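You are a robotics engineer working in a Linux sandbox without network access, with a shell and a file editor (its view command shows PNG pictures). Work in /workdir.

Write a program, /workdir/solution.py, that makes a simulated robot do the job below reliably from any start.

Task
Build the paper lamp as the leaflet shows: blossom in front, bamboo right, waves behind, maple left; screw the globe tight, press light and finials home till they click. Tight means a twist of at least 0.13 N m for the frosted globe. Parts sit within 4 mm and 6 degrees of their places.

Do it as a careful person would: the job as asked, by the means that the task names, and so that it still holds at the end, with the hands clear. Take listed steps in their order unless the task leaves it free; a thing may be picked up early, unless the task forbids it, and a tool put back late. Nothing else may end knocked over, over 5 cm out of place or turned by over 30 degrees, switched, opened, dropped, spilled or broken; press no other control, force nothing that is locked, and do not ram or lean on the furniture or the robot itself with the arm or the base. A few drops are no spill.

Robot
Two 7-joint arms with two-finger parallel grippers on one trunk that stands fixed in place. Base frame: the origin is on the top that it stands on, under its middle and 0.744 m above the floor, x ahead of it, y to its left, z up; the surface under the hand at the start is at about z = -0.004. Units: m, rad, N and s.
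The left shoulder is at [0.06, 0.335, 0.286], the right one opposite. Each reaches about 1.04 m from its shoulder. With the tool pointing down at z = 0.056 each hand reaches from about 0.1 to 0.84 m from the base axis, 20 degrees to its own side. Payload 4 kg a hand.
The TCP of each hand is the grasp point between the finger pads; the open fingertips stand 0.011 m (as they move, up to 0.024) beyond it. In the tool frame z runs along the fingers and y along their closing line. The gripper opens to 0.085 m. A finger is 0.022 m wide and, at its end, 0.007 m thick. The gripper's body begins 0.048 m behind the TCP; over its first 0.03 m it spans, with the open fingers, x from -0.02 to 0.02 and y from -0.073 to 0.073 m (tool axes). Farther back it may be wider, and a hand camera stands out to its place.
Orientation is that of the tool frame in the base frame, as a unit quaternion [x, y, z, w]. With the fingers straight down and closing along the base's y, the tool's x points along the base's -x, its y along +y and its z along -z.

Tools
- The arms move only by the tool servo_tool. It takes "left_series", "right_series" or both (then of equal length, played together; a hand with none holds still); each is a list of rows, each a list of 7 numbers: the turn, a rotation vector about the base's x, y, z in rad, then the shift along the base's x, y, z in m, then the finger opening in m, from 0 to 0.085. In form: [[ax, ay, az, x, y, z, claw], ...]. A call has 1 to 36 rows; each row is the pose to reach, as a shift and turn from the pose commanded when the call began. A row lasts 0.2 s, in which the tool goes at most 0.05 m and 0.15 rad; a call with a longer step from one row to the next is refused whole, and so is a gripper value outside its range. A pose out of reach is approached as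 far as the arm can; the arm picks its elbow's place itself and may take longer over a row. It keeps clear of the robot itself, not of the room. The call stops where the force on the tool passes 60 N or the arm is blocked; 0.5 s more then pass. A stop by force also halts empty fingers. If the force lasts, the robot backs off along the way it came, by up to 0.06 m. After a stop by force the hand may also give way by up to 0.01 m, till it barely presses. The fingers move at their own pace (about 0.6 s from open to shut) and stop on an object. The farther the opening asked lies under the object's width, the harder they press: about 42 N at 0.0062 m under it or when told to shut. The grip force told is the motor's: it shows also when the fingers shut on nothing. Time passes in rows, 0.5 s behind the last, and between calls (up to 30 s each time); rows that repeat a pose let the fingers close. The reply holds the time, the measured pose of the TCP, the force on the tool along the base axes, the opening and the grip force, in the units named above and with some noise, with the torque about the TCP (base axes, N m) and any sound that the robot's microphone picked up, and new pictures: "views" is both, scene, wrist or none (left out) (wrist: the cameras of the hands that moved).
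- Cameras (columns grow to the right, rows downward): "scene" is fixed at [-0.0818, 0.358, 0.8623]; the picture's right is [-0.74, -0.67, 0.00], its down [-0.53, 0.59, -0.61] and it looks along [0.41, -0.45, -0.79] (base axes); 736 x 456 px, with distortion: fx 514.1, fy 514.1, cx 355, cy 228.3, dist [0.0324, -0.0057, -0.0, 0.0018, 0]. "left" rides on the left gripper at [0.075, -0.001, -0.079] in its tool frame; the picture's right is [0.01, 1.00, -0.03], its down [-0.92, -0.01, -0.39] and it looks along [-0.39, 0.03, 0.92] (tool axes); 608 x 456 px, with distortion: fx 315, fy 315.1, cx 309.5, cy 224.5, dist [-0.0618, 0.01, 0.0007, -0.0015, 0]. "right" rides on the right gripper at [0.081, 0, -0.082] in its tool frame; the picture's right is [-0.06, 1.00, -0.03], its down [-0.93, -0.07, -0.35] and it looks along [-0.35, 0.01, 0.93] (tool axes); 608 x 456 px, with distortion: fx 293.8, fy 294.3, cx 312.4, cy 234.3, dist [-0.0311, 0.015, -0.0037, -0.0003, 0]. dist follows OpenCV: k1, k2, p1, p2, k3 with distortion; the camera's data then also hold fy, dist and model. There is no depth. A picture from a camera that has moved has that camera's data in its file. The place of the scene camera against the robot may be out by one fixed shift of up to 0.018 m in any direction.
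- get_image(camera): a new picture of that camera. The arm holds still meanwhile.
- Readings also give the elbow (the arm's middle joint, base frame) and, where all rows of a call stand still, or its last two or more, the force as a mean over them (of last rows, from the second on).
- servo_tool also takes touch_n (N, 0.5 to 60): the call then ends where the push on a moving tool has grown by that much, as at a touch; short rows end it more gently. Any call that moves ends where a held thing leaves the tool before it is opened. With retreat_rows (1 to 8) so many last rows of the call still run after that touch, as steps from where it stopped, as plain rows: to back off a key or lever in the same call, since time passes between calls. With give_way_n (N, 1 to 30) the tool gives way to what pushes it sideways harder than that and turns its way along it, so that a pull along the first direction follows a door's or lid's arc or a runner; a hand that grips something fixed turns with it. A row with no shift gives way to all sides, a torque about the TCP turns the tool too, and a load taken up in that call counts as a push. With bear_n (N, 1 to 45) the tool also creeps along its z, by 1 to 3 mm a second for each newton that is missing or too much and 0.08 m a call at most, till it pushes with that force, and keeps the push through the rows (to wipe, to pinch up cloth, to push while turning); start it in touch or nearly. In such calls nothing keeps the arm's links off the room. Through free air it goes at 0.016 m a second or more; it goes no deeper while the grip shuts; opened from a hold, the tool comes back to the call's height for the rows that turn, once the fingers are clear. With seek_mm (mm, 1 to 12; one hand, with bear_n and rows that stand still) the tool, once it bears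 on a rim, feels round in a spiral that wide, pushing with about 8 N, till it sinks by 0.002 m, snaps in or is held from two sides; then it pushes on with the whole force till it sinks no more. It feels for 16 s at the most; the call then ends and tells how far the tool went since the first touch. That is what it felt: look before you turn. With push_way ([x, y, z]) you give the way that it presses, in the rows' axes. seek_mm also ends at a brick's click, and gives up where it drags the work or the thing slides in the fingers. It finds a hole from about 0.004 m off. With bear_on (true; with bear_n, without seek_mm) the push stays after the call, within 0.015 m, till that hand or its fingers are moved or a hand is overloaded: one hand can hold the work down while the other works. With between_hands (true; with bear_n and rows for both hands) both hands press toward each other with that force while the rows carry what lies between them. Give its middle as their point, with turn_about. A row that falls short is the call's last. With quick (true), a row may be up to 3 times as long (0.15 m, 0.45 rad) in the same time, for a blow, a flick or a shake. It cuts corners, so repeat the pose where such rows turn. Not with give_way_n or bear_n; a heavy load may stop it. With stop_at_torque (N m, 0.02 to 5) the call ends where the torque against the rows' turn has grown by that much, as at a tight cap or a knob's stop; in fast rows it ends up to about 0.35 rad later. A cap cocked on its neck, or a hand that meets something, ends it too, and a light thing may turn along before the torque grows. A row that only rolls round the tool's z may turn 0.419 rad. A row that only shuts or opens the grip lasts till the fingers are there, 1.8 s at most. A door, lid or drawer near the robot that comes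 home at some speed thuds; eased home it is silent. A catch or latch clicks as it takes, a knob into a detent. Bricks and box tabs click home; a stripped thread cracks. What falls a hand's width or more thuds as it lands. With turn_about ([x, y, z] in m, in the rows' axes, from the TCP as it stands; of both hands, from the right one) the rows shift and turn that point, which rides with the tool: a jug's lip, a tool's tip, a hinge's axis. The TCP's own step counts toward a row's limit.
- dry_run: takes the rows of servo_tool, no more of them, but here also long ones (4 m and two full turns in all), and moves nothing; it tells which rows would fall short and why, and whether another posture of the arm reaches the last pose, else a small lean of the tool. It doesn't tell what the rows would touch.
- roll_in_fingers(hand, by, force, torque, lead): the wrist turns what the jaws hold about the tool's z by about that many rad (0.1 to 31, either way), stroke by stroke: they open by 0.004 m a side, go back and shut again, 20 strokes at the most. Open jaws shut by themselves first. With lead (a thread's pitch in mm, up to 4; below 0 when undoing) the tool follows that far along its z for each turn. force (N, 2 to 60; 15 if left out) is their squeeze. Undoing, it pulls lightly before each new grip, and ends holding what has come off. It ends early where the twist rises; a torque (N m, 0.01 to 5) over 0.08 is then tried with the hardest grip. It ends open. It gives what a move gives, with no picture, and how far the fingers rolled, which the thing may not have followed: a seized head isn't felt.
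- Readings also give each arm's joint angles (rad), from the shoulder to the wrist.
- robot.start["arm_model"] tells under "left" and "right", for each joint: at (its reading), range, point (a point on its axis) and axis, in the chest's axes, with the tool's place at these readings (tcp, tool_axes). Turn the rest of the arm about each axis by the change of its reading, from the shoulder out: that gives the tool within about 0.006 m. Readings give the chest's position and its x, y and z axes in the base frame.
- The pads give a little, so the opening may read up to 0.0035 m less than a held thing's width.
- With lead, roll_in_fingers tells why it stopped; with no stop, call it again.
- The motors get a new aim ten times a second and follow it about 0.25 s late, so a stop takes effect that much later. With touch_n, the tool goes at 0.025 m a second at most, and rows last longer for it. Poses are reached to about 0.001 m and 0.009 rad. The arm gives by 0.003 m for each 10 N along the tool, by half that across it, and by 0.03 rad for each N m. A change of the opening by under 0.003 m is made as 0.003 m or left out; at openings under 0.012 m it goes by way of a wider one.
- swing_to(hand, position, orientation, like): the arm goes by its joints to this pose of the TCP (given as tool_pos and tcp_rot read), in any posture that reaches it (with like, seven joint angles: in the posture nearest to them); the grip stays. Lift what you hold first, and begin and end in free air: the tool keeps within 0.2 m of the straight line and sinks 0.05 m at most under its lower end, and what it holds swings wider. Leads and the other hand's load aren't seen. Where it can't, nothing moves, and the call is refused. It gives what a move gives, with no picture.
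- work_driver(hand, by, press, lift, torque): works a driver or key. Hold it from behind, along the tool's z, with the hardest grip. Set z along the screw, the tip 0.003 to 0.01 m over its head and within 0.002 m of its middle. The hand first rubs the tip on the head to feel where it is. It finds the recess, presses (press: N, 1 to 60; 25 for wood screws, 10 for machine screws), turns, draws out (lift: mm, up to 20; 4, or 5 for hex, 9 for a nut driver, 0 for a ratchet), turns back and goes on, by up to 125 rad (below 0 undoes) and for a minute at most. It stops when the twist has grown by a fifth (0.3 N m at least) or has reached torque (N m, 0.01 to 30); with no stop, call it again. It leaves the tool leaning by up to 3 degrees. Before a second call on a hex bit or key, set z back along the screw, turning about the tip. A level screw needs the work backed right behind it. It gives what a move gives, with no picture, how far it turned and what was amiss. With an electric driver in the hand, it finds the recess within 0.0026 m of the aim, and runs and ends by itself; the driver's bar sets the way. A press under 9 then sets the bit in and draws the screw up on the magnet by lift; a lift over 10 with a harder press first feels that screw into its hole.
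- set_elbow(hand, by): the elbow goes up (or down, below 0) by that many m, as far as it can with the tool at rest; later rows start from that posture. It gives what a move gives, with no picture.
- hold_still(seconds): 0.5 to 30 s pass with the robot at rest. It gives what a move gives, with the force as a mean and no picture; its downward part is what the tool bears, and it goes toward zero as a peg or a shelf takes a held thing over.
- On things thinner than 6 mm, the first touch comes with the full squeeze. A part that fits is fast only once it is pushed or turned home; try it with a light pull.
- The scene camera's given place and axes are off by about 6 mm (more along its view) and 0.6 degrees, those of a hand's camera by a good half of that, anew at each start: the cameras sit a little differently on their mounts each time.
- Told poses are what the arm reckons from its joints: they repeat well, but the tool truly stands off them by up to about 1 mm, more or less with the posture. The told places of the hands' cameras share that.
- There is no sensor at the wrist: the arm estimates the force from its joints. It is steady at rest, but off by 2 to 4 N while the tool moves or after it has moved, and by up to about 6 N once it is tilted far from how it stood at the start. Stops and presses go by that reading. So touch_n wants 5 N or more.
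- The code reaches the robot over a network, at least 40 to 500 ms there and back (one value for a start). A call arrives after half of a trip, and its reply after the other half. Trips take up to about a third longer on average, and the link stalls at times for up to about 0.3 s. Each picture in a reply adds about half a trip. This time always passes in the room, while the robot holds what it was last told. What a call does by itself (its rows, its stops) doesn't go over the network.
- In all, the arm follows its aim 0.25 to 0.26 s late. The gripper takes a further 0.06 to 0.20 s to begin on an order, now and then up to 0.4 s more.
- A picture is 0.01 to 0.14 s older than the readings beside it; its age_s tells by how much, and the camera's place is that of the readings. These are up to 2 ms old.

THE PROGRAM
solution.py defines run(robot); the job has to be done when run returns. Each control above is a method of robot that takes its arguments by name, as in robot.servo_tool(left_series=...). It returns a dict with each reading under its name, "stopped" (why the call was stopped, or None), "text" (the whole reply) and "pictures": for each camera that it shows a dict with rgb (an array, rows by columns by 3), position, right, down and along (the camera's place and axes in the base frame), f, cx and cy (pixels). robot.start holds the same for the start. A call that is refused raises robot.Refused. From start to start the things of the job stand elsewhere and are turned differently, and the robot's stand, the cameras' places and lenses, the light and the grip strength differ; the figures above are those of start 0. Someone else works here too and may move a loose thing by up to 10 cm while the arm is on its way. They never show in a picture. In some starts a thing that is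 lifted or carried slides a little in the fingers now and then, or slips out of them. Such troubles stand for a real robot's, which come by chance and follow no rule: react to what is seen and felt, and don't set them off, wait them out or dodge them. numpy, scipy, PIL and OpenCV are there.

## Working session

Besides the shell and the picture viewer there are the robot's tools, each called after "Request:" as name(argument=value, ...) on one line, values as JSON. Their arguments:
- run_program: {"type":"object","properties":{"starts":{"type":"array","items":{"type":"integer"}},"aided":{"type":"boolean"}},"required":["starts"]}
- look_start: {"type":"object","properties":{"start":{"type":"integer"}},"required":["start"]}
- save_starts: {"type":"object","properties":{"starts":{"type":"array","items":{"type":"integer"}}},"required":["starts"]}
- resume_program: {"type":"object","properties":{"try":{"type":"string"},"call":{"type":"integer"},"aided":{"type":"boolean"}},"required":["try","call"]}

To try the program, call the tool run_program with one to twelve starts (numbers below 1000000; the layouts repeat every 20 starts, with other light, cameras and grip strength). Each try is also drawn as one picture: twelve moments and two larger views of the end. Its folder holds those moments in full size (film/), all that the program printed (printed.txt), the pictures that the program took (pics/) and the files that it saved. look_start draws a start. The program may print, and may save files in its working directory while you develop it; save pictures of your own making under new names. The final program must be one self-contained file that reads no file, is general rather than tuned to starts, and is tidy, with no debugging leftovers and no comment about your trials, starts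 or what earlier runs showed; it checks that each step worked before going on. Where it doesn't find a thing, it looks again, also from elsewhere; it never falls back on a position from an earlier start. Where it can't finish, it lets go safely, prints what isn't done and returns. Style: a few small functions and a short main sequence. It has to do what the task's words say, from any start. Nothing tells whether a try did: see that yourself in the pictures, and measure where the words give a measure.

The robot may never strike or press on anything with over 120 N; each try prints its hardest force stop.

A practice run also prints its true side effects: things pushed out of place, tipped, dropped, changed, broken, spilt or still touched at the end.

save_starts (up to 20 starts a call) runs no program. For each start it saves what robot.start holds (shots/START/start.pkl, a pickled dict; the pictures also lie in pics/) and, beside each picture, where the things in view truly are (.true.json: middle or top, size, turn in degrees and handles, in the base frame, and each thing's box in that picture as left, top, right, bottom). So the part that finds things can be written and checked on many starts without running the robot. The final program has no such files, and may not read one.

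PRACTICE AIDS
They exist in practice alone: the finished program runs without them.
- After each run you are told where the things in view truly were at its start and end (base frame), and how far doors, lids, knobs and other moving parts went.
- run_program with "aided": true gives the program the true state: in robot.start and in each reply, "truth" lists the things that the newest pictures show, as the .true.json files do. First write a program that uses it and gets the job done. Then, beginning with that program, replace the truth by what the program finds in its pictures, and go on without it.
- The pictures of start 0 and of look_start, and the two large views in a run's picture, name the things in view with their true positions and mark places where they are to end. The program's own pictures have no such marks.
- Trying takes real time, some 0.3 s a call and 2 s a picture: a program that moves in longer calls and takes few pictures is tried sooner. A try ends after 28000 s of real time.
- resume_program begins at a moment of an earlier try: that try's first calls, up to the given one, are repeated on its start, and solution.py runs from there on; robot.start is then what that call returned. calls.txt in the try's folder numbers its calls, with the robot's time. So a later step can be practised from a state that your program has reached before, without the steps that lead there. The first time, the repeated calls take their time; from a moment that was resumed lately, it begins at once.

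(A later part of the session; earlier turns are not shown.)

```bash
cd /workdir && sed -n 800,1180p solution.py
```

```text
    def detour(self, goal):
        """Goes to a roomy place and there takes a posture from which the straight way leads to the goal."""
        places = [self.shoulder + (0.33, y * self.sign, 0.15) for y in (-0.18, 0.1)]
        hubs = [Pose(place, down(yaw)) for place in places for yaw in np.arange(0, 6.28, 0.4)]
        hubs = [hub for hub in hubs if self.posture(hub) is not None]

        def effort(q, poses):
            return min(self.strain(q, poses), 9) + 0.02 * len(poses)

        self.move(min(hubs, key=lambda hub: effort(self.q, line(self.tool, hub))))
        self.swing(min(hubs, key=lambda hub: effort(self.posture(hub), line(hub, goal))))

    def over(self, point, bearing, height, offset=(0, 0)):
        """An upright tool pose with the point at an offset; at bearing 0 the camera is toward the shoulder."""
        x, y, _ = point - self.shoulder
        return Pose((*point[:2], height), down(np.arctan2(y, x) + self.sign * bearing)) @ Pose(-vec(*offset, 0))


# ---------------------------------------------------------------- what is where

INKS = {"blossom": -18, "bamboo": 125, "waves": -118, "maple": 13}
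SURE, FOOT_PLATE = 0.3, 0.055


def cells(points):
    """Rows and columns of points in the maps of the bench."""
    i, j = np.moveaxis((points[..., :2] / CELL + (100.5, 400.5)).astype(int), -1, 0)
    return i.clip(0, 500), j.clip(0, 800)


def footprint(corners):
    return cv2.convexHull(np.int32(np.transpose(cells(corners)[::-1])))


class Bench:
    """The arms, the loose parts and the lamp as far as it is built."""

    def __init__(self, robot):
        self.arms = [Arm(robot, "left"), Arm(robot, "right")]
        self.loose, self.built, self.holders, self.parked, self.failed_at, self.ghosts = [], {}, [], [], [], []
        self.base = self.scale = self.kinds = None
        self.grid = ground((0.3, 0), (0.5, 0.8), CELL, 0)
        self.grain = np.zeros((*self.grid.shape[:2], 2), np.float32)
        self.area = np.zeros(self.grid.shape[:2], np.uint8)

    def others(self, *parts):
        return [p for p in [self.base, *self.built.values(), *self.loose] if p not in parts]

    def spare(self, name):
        return [part for part in self.loose if part.kind.name == name]

    def mm(self, *v):
        return vec(*v) * self.scale / 1000

    def clear_height(self, arm):
        """The TCP's height at which the hand and its load pass over everything."""
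        top = max([0.19] + [part.pose(2 * part.kind.middle)[2] for part in self.built.values()])
        return top + 0.045 + (arm.load.kind.grip[2] if arm.load else 0)

    def park(self, arm):
        if arm not in self.parked:
            arm.travel(Pose((0.28, 0.56 * arm.sign, 0.38), down(1.5 * arm.sign)), 0.34)
            self.parked.append(arm)

    def clear_hands(self):
        for arm in self.arms:
            self.park(arm)

    def travel(self, arm, goal, opening=None):
        for other in self.arms:
            if other is not arm:
                self.park(other)
        self.parked = [other for other in self.parked if other is not arm]
        arm.travel(goal, self.clear_height(arm), opening)

    def look_round(self, arm, point, height, stands):
        """Views of a point from stands, each a bearing and an offset."""
        return self.look_from(arm, [arm.over(point, bearing, height, offset) for bearing, *offset in stands], OPEN)

    def find_base(self, arm):
        """Finds the lamp base and calibrates the arm's camera on it."""
        for bearing, y in ((0.7, 0.05), (2.5, -0.1), (4.5, 0.2)):
            views = self.look_round(arm, vec(0.3, y * arm.sign, 0), 0.4, [(bearing, 0, 0)])
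            match, pose, scale = spot_base(views[0])
            if match < 0.6:
                continue
            stands = [(0.8, 0.04, 0.12), (2.3, 0.04, -0.12), (3.9, 0.04, 0.12), (5.4, 0.04, -0.12)]
            views += self.look_round(arm, pose.p, 0.25, stands)
            told = arm.mount
            mount_from_pads(arm, views)
            pose, scale, quality = calibrate(arm, views, pose, scale)
            if quality > 0.8:
                ring = pose(np.array(circle(0.033, 0.03)) * scale)
                arm.wood = np.median(hue(np.concatenate([view.colours(ring)[view.shows(ring)] for view in views])), 0)
                self.scale = self.scale or scale
                self.kinds = self.kinds or kit_kinds(scale)
                self.base = Part(self.kinds["base"], pose)
                return views
            arm.mount = told
        raise Mishap("the lamp base was not found")

    def find_near(self, kind, views, point, half):
        """The likeliest part of a kind round a point; far places count less, as do those that have misled before."""
        def prior(points):
            weight = 1 / (1 + (length((points - point)[..., :2]) / (min(half, 0.22) if kind.stuff == "white" else 0.4))**6)
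            return weight * 0.6**sum(length((points - ghost)[..., :2]) < 0.025 for ghost in self.ghosts)

        return find(kind, views, ground(point, (half, half), CELL, self.base.pose.p[2] + TRAY), self.others(), prior=prior)

    def side_of(self, arm):
        return self.base.pose.p + (0.04, 0.23 * arm.sign, 0)

    def survey(self):
        """Looks over both sides of the base and notes the parts there, and where the top is plain."""
        for arm in self.arms:
            arm.rise(0.38)
        for arm, names in zip(self.arms[::-1], (("panel", "slat"), ("post", "frame", "globe", "light", "finial"))):
            views = self.find_base(arm)
            views += self.look_round(arm, self.side_of(arm), 0.28, [(5.2, -0.02, 0), (3.1, -0.02, 0), (1.0, -0.02, 0)])
            for name in names:
                for _ in range(self.kinds[name].count):
                    self.notice(self.find_near(self.kinds[name], views, self.side_of(arm), 0.3), views)
            for view in views:
                self.note_grain(view)
        cv2.fillConvexPoly(self.area, footprint(np.concatenate([part.corners for part in self.others()])), 1)
        self.holders = [Part(self.kinds["holder"], part.pose) for part in self.spare("post")]

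    def notice(self, part, views, least=0.17):
        if part.score > least:
            part.ink = ink(part, views, self.others())
            self.loose.append(part)
        return part.score > least

    def note_grain(self, view):
        """Adds up how sharp the edges are that a view shows on the top: rims, holders and foreign things."""
        clear = view.clear.copy()
        for part in self.others():
            for corners in part.shape.corners:
                view.paint(clear, part.pose(corners), 0)
        clear = cv2.erode(clear, np.ones((7, 7)))
        sharp = np.minimum(cv2.morphologyEx(np.log(view.image[..., 1]), cv2.MORPH_GRADIENT, np.ones((3, 3))), 0.6)
        self.grain += sample(np.dstack([sharp * clear, clear]), view.project(self.grid + UP * (self.base.pose.p[2] + 2 * TRAY)))

    def heights(self, *left_out, added=()):
        """Maps of the heights that a hand must keep above, and of those that it had better keep above."""
        table = self.base.pose.p[2]
        hard = np.full(self.area.shape, table, np.float32)
        for arm in self.arms:
            hard[np.abs(self.grid - arm.shoulder)[..., :2].max(-1) < FOOT_PLATE] = 0.001
        parts = [*self.others(*left_out), *self.holders, *added]
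        solids = [part.pose(corners) for part in parts for corners in part.shape.corners]
        for corners in sorted(solids, key=lambda c: c[:, 2].max()):
            cv2.fillConvexPoly(hard, footprint(corners), corners[:, 2].max())
        rough = self.grain[..., 0] > 0.22 * (self.grain[..., 1] + 0.1)
        abroad = cv2.distanceTransform(1 - self.area, cv2.DIST_L2, 5) * CELL
        soft = np.maximum(hard, table + np.maximum(0.02 * rough, np.clip(2.5 * (abroad - 0.05), 0, 0.27)))
        return hard, cv2.dilate(soft, np.ones((7, 7)))

    def free_spots(self, soft, room):
        """Places on the top with this much free room round them, the roomiest first."""
        free = cv2.distanceTransform(np.uint8(soft < self.base.pose.p[2] + 0.01), cv2.DIST_L2, 5) * CELL
        spots = []
        while free.max() > room and len(spots) < 10:
            spots.append(self.grid[np.unravel_index(free.argmax(), free.shape)])
            free[length(self.grid - spots[-1]) < 0.05] = 0
        return [spot + UP * (self.base.pose.p[2] + TRAY) for spot in spots]

    def refit(self, part, views):
        """The part where the views show it: as before, or else close by."""
        others = self.others(part)
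        floor = ground(part.middle, [0.005 + part.shape.size[0]] * 2, CELL, part.corners[:, 2].min())
        steps = self.base.pose.p[2] + vec(0, TRAY) - part.corners[:, 2].min()
        floors = () if part.kind.period else steps[np.abs(steps) > TRAY / 2]
        same = polish(settle(part, views, others), views, others, floors)
        near = find(part.kind, views, floor, others, floors)
        return near if near.score > 1.15 * same.score else same

    def fit_lamp(self, views, guess):
        """The base as the views show it, with all that is built on it, from a guess of its pose."""
        base, *built = (Part(p.kind, guess @ self.base.pose.inv @ p.pose) for p in (self.base, *self.built.values()))
        base.pose, riders = guess, [part for part in built if part.kind.name in ("post", "panel", "frame", "finial")]
        return fit(base, views, (0.002, 0.002, 0.0001, 0, 0, 0.03), [base, *built, *self.loose], riders=riders)

    def check_lamp(self, views):
        """Corrects where the lamp is; where it fits badly, it may have been turned or pushed farther."""
        seen = self.fit_lamp(views, self.base.pose)
        if seen.score < (0.45 if len(self.built) < 4 else 0.12):
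            moves = [(0, 0, 0, 0, 0, yaw) for yaw in np.arange(-0.7, 0.8, 0.1)] + [(*way, 0, 0, 0) for way in circle(0.007, 0, n=8)]
            rival = best_of([self.fit_lamp(views, self.base.pose.nudged(vec(*move))) for move in moves])
            if rival.score > max(1.4 * seen.score, 0.25):
                seen = self.fit_lamp(views, rival.pose)
        if seen.score > 0.12:
            for part in self.built.values():
                part.pose = seen.pose @ self.base.pose.inv @ part.pose
            self.base.pose = seen.pose

    def look_from(self, arm, poses, opening=None):
        """Views from those of the poses that the arm can take high enough up."""
        views = []
        for pose in (arm.above(pose, self.clear_height(arm)) for pose in poses):
            if arm.posture(pose) is not None:
                self.travel(arm, pose, opening)
                views.append(arm.look())
        return views

    def search(self, kind, near, least=0.17):
        """Whether one more part of a kind is found: near a point first, then over both sides of the base."""
        own = min(self.arms, key=lambda arm: length(near - arm.shoulder))
        places = [(own, near, 0.16)] + [(arm, self.side_of(arm), 0.3) for arm in sorted(self.arms, key=lambda a: a is not own)]
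        forms, found = [form for name, form in self.kinds.items() if name.split()[-1] in kind.name], []
        for arm, point, half in places:
            views = self.look_round(arm, point, half, [(bearing, 0, 0) for bearing in (0.8, 2.4, 3.9, 5.5)])
            found += [(self.find_near(form, views, point, half), views) for form in forms if views]
            if any(part.score > SURE for part, _ in found):
                break
        part, views = max(found, key=lambda f: f[0].score, default=(Part(kind, Pose(), 0), []))
        part.just_seen = part.score > SURE
        return self.notice(part, views, least)


# ---------------------------------------------------------------- choosing a grip

SLACK = 0.012
MOST_LEAN = {"light": 0.3, "globe": 0.05, "post": 0.3, "slat": 0.15, "panel": 0.3, "frame": 0.3, "finial": 0.3}
Grip = collections.namedtuple("Grip", "tool width cost")
Plan = collections.namedtuple("Plan", "cost arm grip start end", defaults=[np.inf] + [None] * 4)


def grips(kind):
    """Tool poses in a part's frame: across it at many angles, and a round part also end to end."""
    offsets = {"slat": (0, -0.03, 0.03), "flat slat": (-0.03, 0.03)}.get(kind.name, (0,))
    for angle, depth, offset in itertools.product(np.radians(np.arange(-150, 151, 7.5)), kind.depths, offsets):
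        tool = Pose(kind.grip + X * offset, down(0, Y * angle)) @ Pose(UP * (depth - fingertip(kind.width)))
        yield Grip(tool, kind.width, 400 * (kind.depths[0] - depth) + 100 * abs(offset))
    if not kind.period:
        width = kind.shape.size[2]
        yield Grip(Pose(kind.middle, down(0, X * np.pi / 2)) @ Pose(UP * (0.007 - fingertip(width))), width, 6)


def crowding(tool, width, maps, floor):
    """How badly the hand would fit in at this pose."""
    points = tool(hand_points(width + SLACK, width))
    at, z = cells(points), points[:, 2]
    hits, risk = np.sum(z < np.maximum(maps[0][at], floor)), np.maximum(maps[1][at] - z, 0)
    return np.cbrt(np.sum(risk > 0)) + (risk.max() / 0.03)**2 + (25 + hits) * (hits > 0)


def best_hold(bench, arm, kind, poses, grip, maps, most_lean=1.1):
    """The least cost of a grip on a part in any of these poses, and that pose."""
    options, height = [], bench.clear_height(arm) + kind.grip[2]
    for pose in poses:
        tool = pose @ grip.tool
        lean, roll = np.arccos(np.clip(-tool.R[2, 2], -1, 1)), abs(tool.R[2, 1])
        if lean < most_lean and roll < 0.35:
            floor = pose(np.concatenate(kind.shape.corners))[:, 2].min() + 0.0003
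            alike = vec(*(tool.R[:, 1] @ old.R[:, 1] for old in bench.failed_at if length((old.p - tool.p)[:2]) < 0.02))
            awkward = 4 * lean + 8 * roll + 5 * np.sum(alike > 0.7) + 3 * np.sum(alike < -0.7)
            options.append((crowding(tool, grip.width, maps, floor) + awkward, pose, tool))
    for cost, pose, tool in sorted(options, key=lambda option: option[0]):
        if cost < 150 and all(arm.posture(p, 0.08) is not None for p in (tool, arm.above(tool, height))):
            return cost, pose
    return np.inf, None


def cheapest(ways):
    return min(ways, key=lambda way: way.cost)


def spins(pose, step):
    return [pose @ Pose(R=turn(UP * yaw)) for yaw in np.arange(0, 6.28, step or np.pi / 12)]


def resting(kind, spots, tilt=0):
    return [pose @ kind.tipped(tilt) for spot in spots for pose in spins(Pose(spot), np.pi / 8)]


def plan(bench, part, targets, maps, most_lean=1.1, end_maps=None):
    """The cheapest way to carry a part to one of the target poses in one grip."""
    kind, pose, starts, best = part.kind, part.pose, [], Plan()
    if not kind.period and not part.upright:
        pose = pose @ Pose(R=turn(UP * np.arctan2(pose.R[2, 1], pose.R[2, 0])))
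    for arm, grip in itertools.product(bench.arms, grips(kind)):
        if max(-target.R[2] @ grip.tool.R[:, 2] for target in targets) > np.cos(most_lean):
            cost, start = best_hold(bench, arm, kind, spins(pose, kind.period), grip, maps)
            starts.append(Plan(cost + grip.cost + 4 * length(part.middle - arm.shoulder), arm, grip, start))
    for way in sorted(starts, key=lambda way: way.cost):
        if way.cost < best.cost:
            more, end = best_hold(bench, way.arm, kind, targets, way.grip, end_maps or maps, most_lean)
            if way.cost + more < best.cost:
                best = way._replace(cost=way.cost + more, end=end)
    return best


def plan_turn(bench, part, spots, maps):
    """The cheapest way to lay a lying part on one of the spots so that a hand can then stand it up."""
    kind, best = part.kind, Plan()
    slant = min(grips(kind), key=lambda grip: length(grip.tool.R[:, 2] - (0.7, 0, -0.7)) - 1e-3 * grip.cost)
    for spot, arm in itertools.product(spots, bench.arms):
        more, target = best_hold(bench, arm, kind, resting(kind, [spot], 90), slant, maps)
        if more + 25 < best.cost:
            way = plan(bench, part, spins(target, np.pi / 2), maps)
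            best = cheapest([best, way._replace(cost=way.cost + more + 15)])
    return best


def plan_aside(bench, part, spots, maps, tilt=0, end_maps=None):
    """The cheapest way to carry a part to one of the spots and leave it there with a tilt."""
    way = plan(bench, part, resting(part.kind, spots, tilt), maps, end_maps=end_maps) if spots else Plan()
    return way._replace(cost=way.cost + (70 if tilt else 5))


def plan_next(bench, part, goal):
    """The next carry: straight to the goal, or else to a free spot where the part can be gripped anew."""
    kind, maps = part.kind, bench.heights(part)
    ways = [plan(bench, part, spins(goal, kind.period), maps, MOST_LEAN[kind.name])]
    spots = bench.free_spots(maps[1], kind.shape.size[0] / 2)
    if ways[0].cost > 20:
        ways.append(plan_aside(bench, part, spots, maps))
    if cheapest(ways).cost > 35 and not part.upright:
        ways.append(plan_turn(bench, part, spots, maps))
    if cheapest(ways).cost > 80 and not part.upright:
        ways.append(plan_aside(bench, part, spots, maps, np.degrees(np.arccos(part.pose.R[2, 2]))))
    return cheapest(ways)


def plan_ahead(bench, slat):
    """What is gained by moving a slat aside before the lamp's posts stand in the way, and how to move it."""
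    posts = [Part(bench.kinds["post"], bench.base.pose @ Pose(bench.mm(50 * a, 50 * b, 10))) for a, b in CORNERS]
    between = bench.heights(slat, added=posts)
    spots = bench.free_spots(between[1], slat.shape.size[0] / 2)
    later = plan_aside(bench, slat, spots, bench.heights(*bench.spare("slat"), *bench.spare("post"), added=posts))
    now = plan_aside(bench, slat, spots, bench.heights(slat), end_maps=between)
    return min(later.cost, 150) - now.cost, now


# ---------------------------------------------------------------- taking and putting

TIGHT = 0.13
# Each further try at putting a part aims off by so much (mm, in the tool's frame).
AIMS = [(0, 0, 0), (1.3, 0, 0), (0.3, 1.3, 0), (0.3, -1.3, 0), (-1.3, 0, 0)]


def held(arm):
    return arm.tool @ arm.load.pose


def carry(arm, pose, step=0.04, **options):
    return arm.move(pose @ arm.load.pose.inv, step, **options)


def check_load(arm, views):
    shift = slide(arm.load, views)
    if length(shift) > 0.0018:
        arm.load.pose += shift


def confirm(bench, part, views):
    """The pose of a loose part in the views; where it is gone or lies differently, the step has to begin anew."""
    seen = bench.refit(part, views)
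    newest = fit(seen, views[-1:], (0.002, 0.002, 0.001, 0, 0, 0.05), bench.others(part))
    if seen.score < 0.2 or newest.score < 0.11:
        if part.just_seen:
            return part.pose
        bench.loose.remove(part)
        raise Lost(f"the {part.kind.name} was not where it had been", part.kind, part.middle)
    if length(seen.pose.R[:, 2] - part.pose.R[:, 2]) > 0.4 or length((seen.middle - part.middle)[:2]) > 0.008:
        part.pose = seen.pose
        raise Mishap(f"the {part.kind.name} lies differently")
    return min(spins(seen.pose, part.kind.period or 0.01), key=lambda pose: np.abs(pose.R - part.pose.R).sum())


def take(bench, part, way):
    """Grips a loose part as planned, checking on it on the way down, and lifts it."""
    arm, grip, part.pose = way.arm, way.grip, way.start
    stands = [part.pose @ grip.tool @ Pose((0, side, -0.12)) for side in (-0.05, 0.05)]
    ambiguous = part.kind.name == "finial" and not (part.upright and stands[0].R[2, 2] < -0.95)
    views = bench.look_round(arm, part.middle, 0.2, [(1.1, 0, 0), (3.1, 0, 0), (5.1, 0, 0)]) if ambiguous else []
    views += bench.look_from(arm, sorted(stands, key=lambda stand: length(stand.p - arm.tool.p)), OPEN)
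    if len(views) < 2:
        views += bench.look_from(arm, [part.pose @ grip.tool], OPEN)
    confirm(bench, part, views)
```

```bash
cd /workdir && sed -n 1180,1600p solution.py
```

```text
    confirm(bench, part, views)
    tool = part.pose @ grip.tool
    bench.travel(arm, arm.above(tool, tool.p[2] + 0.04), grip.width + SLACK)
    part.pose = confirm(bench, part, views + [arm.look()])
    tool = part.pose @ grip.tool
    arm.move(arm.above(tool, tool.p[2] + 0.035))
    bench.loose.remove(part)
    if arm.move(tool + UP * -0.006 * (part.kind.name == "flat slat"), 0.004, touch_n=8):
        if arm.tool.p[2] > tool.p[2] + 0.005:
            raise Lost(f"the fingers met something beside the {part.kind.name}", part.kind, part.middle)
        arm.move(arm.tool + UP * 0.002)
    seat = arm.tool.inv(tool.p) * (1, 0, 1)
    # A post's first grip may wedge it in its holder; letting go once frees it.
    for opening in (0, grip.width + 0.006, 0) if part.kind.name == "post" else (0,):
        arm.fingers(opening)
    if abs(arm.width - grip.width) > 0.003:
        arm.fingers(grip.width + SLACK)
        raise Lost(f"the fingers missed the {part.kind.name}", part.kind, part.middle)
    arm.load, arm.source = Part(part.kind, grip.tool.inv + seat), part
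    arm.move(arm.tool + UP * 0.025, 0.008)
    arm.rise(bench.clear_height(arm))


def let_go(bench, arm):
    """Opens the fingers and lifts the hand clear; gives the pose in which the part was left."""
    pose, arm.load = held(arm), None
    arm.fingers(arm.width + SLACK)
    arm.move(arm.tool + UP * 0.03, 0.01)
    arm.rise(bench.clear_height(arm))
    return pose


def set_down(bench, arm, pose):
    bench.travel(arm, pose @ arm.load.pose.inv + UP * 0.025)
    check_load(arm, [arm.look()])
    carry(arm, pose + UP * -0.015, 0.002, touch_n=6)
    part = arm.source
    part.pose, part.just_seen = let_go(bench, arm), False
    part.pose += UP * max(0, bench.base.pose.p[2] - part.corners[:, 2].min())
    bench.loose.append(part)


def pick_up(bench, part, way):
    """Takes a part, and remembers a grip that failed or a find that proved false."""
    try:
        take(bench, part, way)
    except Mishap as mishap:
        bench.failed_at.append(way.start @ way.grip.tool)
        if isinstance(mishap, Lost) and (part.just_seen or part.score < SURE):
            bench.ghosts.append(part.middle)
        raise


def fetch(bench, parts, goal):
    """Takes the handiest of the parts in a grip that suits the goal; gives the arm and the goal as that grip turns it."""
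    way, part = min(((plan_next(bench, part, goal), part) for part in parts), key=lambda choice: choice[0].cost)
    for _ in range(5):
        if way.arm is None:
            break
        pick_up(bench, part, way)
        if np.allclose(way.end.p, goal.p):
            return way.arm, goal.inv @ way.end
        set_down(bench, way.arm, way.end)
        way = plan_next(bench, part, goal)
    raise Mishap(f"no hand can get at the {part.kind.name}")


def unblock_slats(bench):
    """Moves aside the slats that the lamp's posts would shut in, the worst first."""
    for slat in sorted(bench.spare("slat"), key=lambda slat: -plan_ahead(bench, slat)[0]):
        gain, way = plan_ahead(bench, slat)
        if gain < 15:
            return
        pick_up(bench, slat, way)
        set_down(bench, way.arm, way.end)


def stand_up(bench, flat):
    """Picks a slat off its face by one end, passes it to the other hand and stands it on a free spot."""
    kind, maps, meeting = bench.kinds["slat"], bench.heights(flat), vec(0.4, 0, 0.32)
    way = plan(bench, flat, spins(Pose(meeting), np.pi), maps, 0.3)
    if way.arm is None:
        raise Mishap("no hand can get at the fallen slat")
    giver, taker = sorted(bench.arms, key=lambda arm: arm is not way.arm)
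    slant = turn(X * giver.sign * np.pi / 4)
    pick_up(bench, flat, way)
    bench.travel(giver, Pose(meeting, slant.T @ way.end.R) @ giver.load.pose.inv)
    slat = Part(kind, Pose(held(giver)(flat.kind.middle), slant) @ Pose(-kind.middle))
    grip = max((g for g in grips(kind) if g.tool.R[2, 2] < -0.999), key=lambda g: length(slat.pose(g.tool.p) - giver.tool.p))
    tool, spots = slat.pose @ grip.tool, bench.free_spots(maps[1], kind.shape.size[0] / 2)
    _, slat.pose = best_hold(bench, taker, kind, resting(kind, spots), grip, maps)
    if slat.pose is None:
        raise Mishap("there is no room to stand the fallen slat")
    bench.parked = []
    taker.travel(tool @ Pose(UP * -0.1), meeting[2], 0.025)
    taker.move(tool, 0.01)
    taker.fingers(0)
    giver.load = None
    giver.fingers(giver.width + SLACK)
    giver.move(giver.tool @ Pose(UP * -0.1), 0.02)
    taker.load, taker.source = Part(kind, grip.tool.inv), slat
    set_down(bench, taker, slat.pose)


def sight(bench, arm, entry):
    """Brings the load to just over its entry (a pose on the base), with two looks at it and at the lamp."""
    tool = bench.base.pose @ entry @ arm.load.pose.inv + UP * 0.08
    views = bench.look_from(arm, [tool + -0.035 * unit(tool.R[:, 0] * (1, 1, 0))]) or bench.look_from(arm, [tool])
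    bench.check_lamp(views)
    bench.travel(arm, bench.base.pose @ entry @ arm.load.pose.inv + UP * 0.022)
    views.append(arm.look())
    bench.check_lamp(views)
    check_load(arm, views)
    arm.clicked = False
    return views


def pin(bench, views, corner):
    """Where the foot of a post's pin is."""
    post = bench.built["post", corner]
    part = Part(bench.kinds["pin"], post.pose @ Pose(bench.mm(0, 0, 152)))
    seen = fit(part, views, (0.002, 0.002, 0.0005, 0, 0, 0), bench.others(post), (8, 4, 2, 1.5))
    return (seen if seen.score > 0.28 else part).pose.p


def short_of(arm, goal):
    return held(arm).p[2] - goal.p[2]


def sink(arm, goal, depth):
    """Lowers the load into a fit that is so deep; where it lands on the rim, it is lifted and tried along a spiral."""
    rim = depth
    carry(arm, goal + UP * (rim + 0.008), 0.01)
    for i in range(16):
        aim = goal + turn(UP * 2.4 * i) @ X * 0.00075 * np.sqrt(i + (i > 0))
        if i:
            arm.play([arm.tool + UP * 0.003] + [(aim + UP * (rim + 0.004)) @ arm.load.pose.inv] * 2)
        carry(arm, aim + UP * (rim - 0.007), 0.002, touch_n=6)
        rim = max(rim, short_of(arm, goal))
        if short_of(arm, goal) < rim - 0.0035:
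            return
    raise Mishap(f"the {arm.load.kind.name} did not go in")


def lower(arm, goal, leeway):
    """Straight down till the load bears, which it should within a leeway of the goal."""
    arm.move(arm.tool + UP * (-short_of(arm, goal) - 0.008), 0.004, touch_n=10)
    if not -0.005 < short_of(arm, goal) < leeway:
        raise Mishap(f"the {arm.load.kind.name} did not bear where it should")


def press_home(bench, part):
    """Where a part has not clicked in the grip, presses on its top with the shut fingers till it does."""
    arm, yaw = part.put_by
    for force in (36, 45, 45):
        if not arm.clicked:
            over = Pose(part.pose(2 * part.kind.middle) + UP * (fingertip(0) + 0.02), down(yaw))
            arm.fingers(0)
            bench.travel(arm, over)
            arm.move(over + UP * -0.025, 0.003, touch_n=8)
            arm.press(force)
            arm.rise(bench.clear_height(arm))
    if not arm.clicked:
        raise Stuck(f"the {part.kind.name} did not click home")


def put_light(bench, arm, place):
    sight(bench, arm, place + bench.mm(0, 0, 20))
    sink(arm, bench.base.pose @ place, 0.02 * bench.scale)
    lower(arm, bench.base.pose @ place, 0.017)
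    arm.press(25)


def twist(arm, force):
    """Turns the load a little while pressing on it; gives the twist that it took, felt as the fingers let go."""
    arm.fingers(0)
    arm.rows([(0, 0, -0.03 * max(0, i), 0, 0, 0) for i in range(-6, 5)], bear_n=force, push_way=[0, 0, -1])
    moment = arm.moment[2]
    arm.fingers(arm.width + SLACK)
    return moment - arm.moment[2]


def put_globe(bench, arm, place):
    sight(bench, arm, place + bench.mm(0, 0, 11))
    sink(arm, bench.base.pose @ place, 0.0115 * bench.scale)


def screw_tight(arm):
    """Screws the globe tight, with a margin; pressing keeps the light from turning along in its seat."""
    arm.call("roll_in_fingers", by=15, lead=1.5, torque=0.08)
    for margin in (0.11, 0.06, 0.03, 0.015):
        arm.call("roll_in_fingers", by=9, lead=1.5, torque=0.08)
        if any(twist(arm, force) > TIGHT + margin for force in (8, 22, 36)):
            return
    arm.load = None
    raise Stuck("the globe did not come tight")


def put_post(bench, arm, place):
    sight(bench, arm, place + bench.mm(0, 0, 20))
    sink(arm, bench.base.pose @ place, 0.02 * bench.scale)
    lower(arm, bench.base.pose @ place, 0.006)


def put_board(bench, arm, place):
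    """Slides a slat or panel down its grooves; one corner goes in first, which gives the other more room."""
    top = bench.mm(162)[0] - place.p[2]
    views = sight(bench, arm, place + UP * (top + 0.005))
    goal = bench.base.pose @ place
    ends = goal([bench.mm(x, 0, 0) + UP * top for x in (-50, 50)])
    near, far = sorted(ends, key=lambda end: length(end - views[-1].camera.p))
    along = unit((near - far) * (1, 1, 0))
    half = arm.load.shape.size[0] / 2
    corner = Pose(near - along * (0.05 * bench.scale - half))
    tilted = corner @ Pose(R=turn(np.cross(UP, along) * 0.09)) @ Pose(-along * half, goal.R)
    level = corner @ Pose(-along * half, goal.R)
    carry(arm, tilted + (UP * 0.004 - along * 0.0013), 0.01)
    path = [tilted + (UP * -0.005 - along * 0.0013), tilted + (UP * -0.005 + along * 0.0021),
            level + (UP * -0.005 + along * 0.0021), level + UP * -0.006, level + UP * -0.02]
    tools = [arm.tool] + [pose @ arm.load.pose.inv for pose in path]
    stopped = arm.play([pose for a, b in zip(tools, tools[1:]) for pose in line(a, b, 0.0015)], touch_n=7)
    if stopped:
        raise Mishap(f"the {arm.load.kind.name} caught on a post")
    depth = min(top + 0.002, arm.tool.p[2] - held(arm).p[2] + 0.076 - 0.02 * bench.scale)
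    carry(arm, level + UP * -depth, 0.005, touch_n=12)
    if arm.load.kind.name == "panel":
        lower(arm, goal, 0.007)


def put_frame(bench, arm, place):
    views = sight(bench, arm, place + bench.mm(0, 0, 20))
    pins = bench.base.pose.inv([pin(bench, views[:1], i) for i in range(4)])
    yaw = np.mean([a * p[1] - b * p[0] for (a, b), p in zip(CORNERS, pins)]) / (0.1 * bench.scale)
    goal = bench.base.pose @ Pose(pins.mean(0), turn(UP * yaw) @ place.R)
    sink(arm, goal, 0.02 * bench.scale)
    lower(arm, goal, 0.009)


def put_finial(bench, arm, place):
    sight(bench, arm, place + bench.mm(0, 0, 12))
    sink(arm, bench.base.pose @ place, 0.0095 * bench.scale)
    lower(arm, bench.base.pose @ place, 0.0055)
    arm.press(25)


def leaflet():
    """The steps in their order: part, slot, place on the base (mm, and quarter turns), and how it is put there."""
    sides = {"blossom": (-50, 0, 1), "bamboo": (0, -50, 0), "waves": (50, 0, 1), "maple": (0, 50, 0)}
    yield "light", 0, (0, 0, 10, 0), put_light
    yield "globe", 0, (0, 0, 56, 0), put_globe
    yield from (("post", i, (50 * a, 50 * b, 10, 0), put_post) for i, (a, b) in enumerate(CORNERS))
    for name, z in (("slat", 30), ("panel", 62)):
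        yield from ((name, side, (x, y, z, quarters), put_board) for side, (x, y, quarters) in sides.items())
    yield "frame", 0, (0, 0, 163.3, 1), put_frame
    yield from (("finial", i, (50 * a, 50 * b, 171, 0), put_finial) for i, (a, b) in enumerate(CORNERS))


def panels_with(bench, picture):
    """The loose panel, if any, that gets this picture when all are matched to the pictures by their inks."""
    panels = bench.spare("panel")
    names = [name for name in INKS if ("panel", name) not in bench.built]

    def mismatch(order):
        return sum(min(wrap(INKS[name] - np.degrees(np.arctan2(*panel.ink[::-1])), 360)**2, 45**2)
                   for name, panel in zip(order, panels))

    order = min(itertools.permutations(names), key=mismatch)
    return [panel for name, panel in zip(order, panels) if name == picture]


def inspect(bench, arm, part):
    """Whether a look from aside shows the part in its place."""
    inward = (bench.base.pose.p - part.pose.p) @ arm.tool.R[:, 1]
    views = [arm.look()] + bench.look_from(arm, [arm.tool @ Pose(Y * np.copysign(0.08, inward))])
    bench.check_lamp(views)
    return fit(part, views, (0.001, 0.001, 0.001, 0.002, 0.002, 0.002), bench.others(part), (3, 2)).score > 0.1


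def build(bench, name, slot, where, put):
    kind, place = bench.kinds[name], Pose(bench.mm(*where[:3]), turn(UP * where[3] * np.pi / 2))
    if name == "slat" and bench.spare("flat slat") and not bench.spare("slat"):
        stand_up(bench, bench.spare("flat slat")[0])
    parts = panels_with(bench, slot) if name == "panel" else bench.spare(name)
    if not parts:
        raise Lost(f"the {name} was not found", kind, bench.base.pose.p)
    if (name, slot) == ("post", 0):
        unblock_slats(bench)
    arm, spin = fetch(bench, parts, bench.base.pose @ place + UP * (0.07 if name == "slat" else 0.004))
    aims = AIMS if put is put_board else AIMS[:2]
    for aim in aims:
        try:
            put(bench, arm, place @ Pose(R=spin.R) @ Pose(aim @ arm.load.pose.R * (0.001, 0.001, 0)))
            break
        except Mishap as trouble:
            if not arm.load or aim is aims[-1]:
                raise trouble
    if name == "globe":
        screw_tight(arm)
    let_go(bench, arm)
    part = bench.built[name, slot] = Part(kind, bench.base.pose @ place)
    part.put_by = arm, yaw_and_lean(arm.tool.R)[0]
    if not inspect(bench, arm, part) and bench.search(kind, part.middle, SURE):
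        del bench.built[name, slot]
        raise Mishap(f"the {name} did not stay in its place")


def put_back(bench):
    for arm in bench.arms:
        if arm.load:
            set_down(bench, arm, arm.source.pose)


def do_step(bench, step):
    """Does a step of the leaflet, beginning anew after each mishap."""
    trouble, bench.failed_at = None, []
    for _ in range(6):
        try:
            put_back(bench)
            if isinstance(trouble, Lost):
                bench.search(trouble.kind, trouble.point)
            if step[:2] not in bench.built:
                build(bench, *step)
            if step[0] in ("light", "finial"):
                press_home(bench, bench.built[step[:2]])
            return
        except Mishap as mishap:
            trouble = mishap
            bench.failed_at += [arm.tool for arm in bench.arms]
    raise trouble


def run(robot):
    bench, steps = Bench(robot), list(leaflet())
    try:
        bench.survey()
        while steps:
            do_step(bench, steps[0])
            steps.pop(0)
    except (Mishap, Stuck, robot.Refused) as trouble:
        print(f"Stopped: {trouble}. Not done:", ", ".join(f"{name} ({slot})" for name, slot, *_ in steps))
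    for finish in (put_back, Bench.clear_hands):
        try:
            finish(bench)
        except (Mishap, robot.Refused) as trouble:
            print(f"While clearing up: {trouble}.")
```

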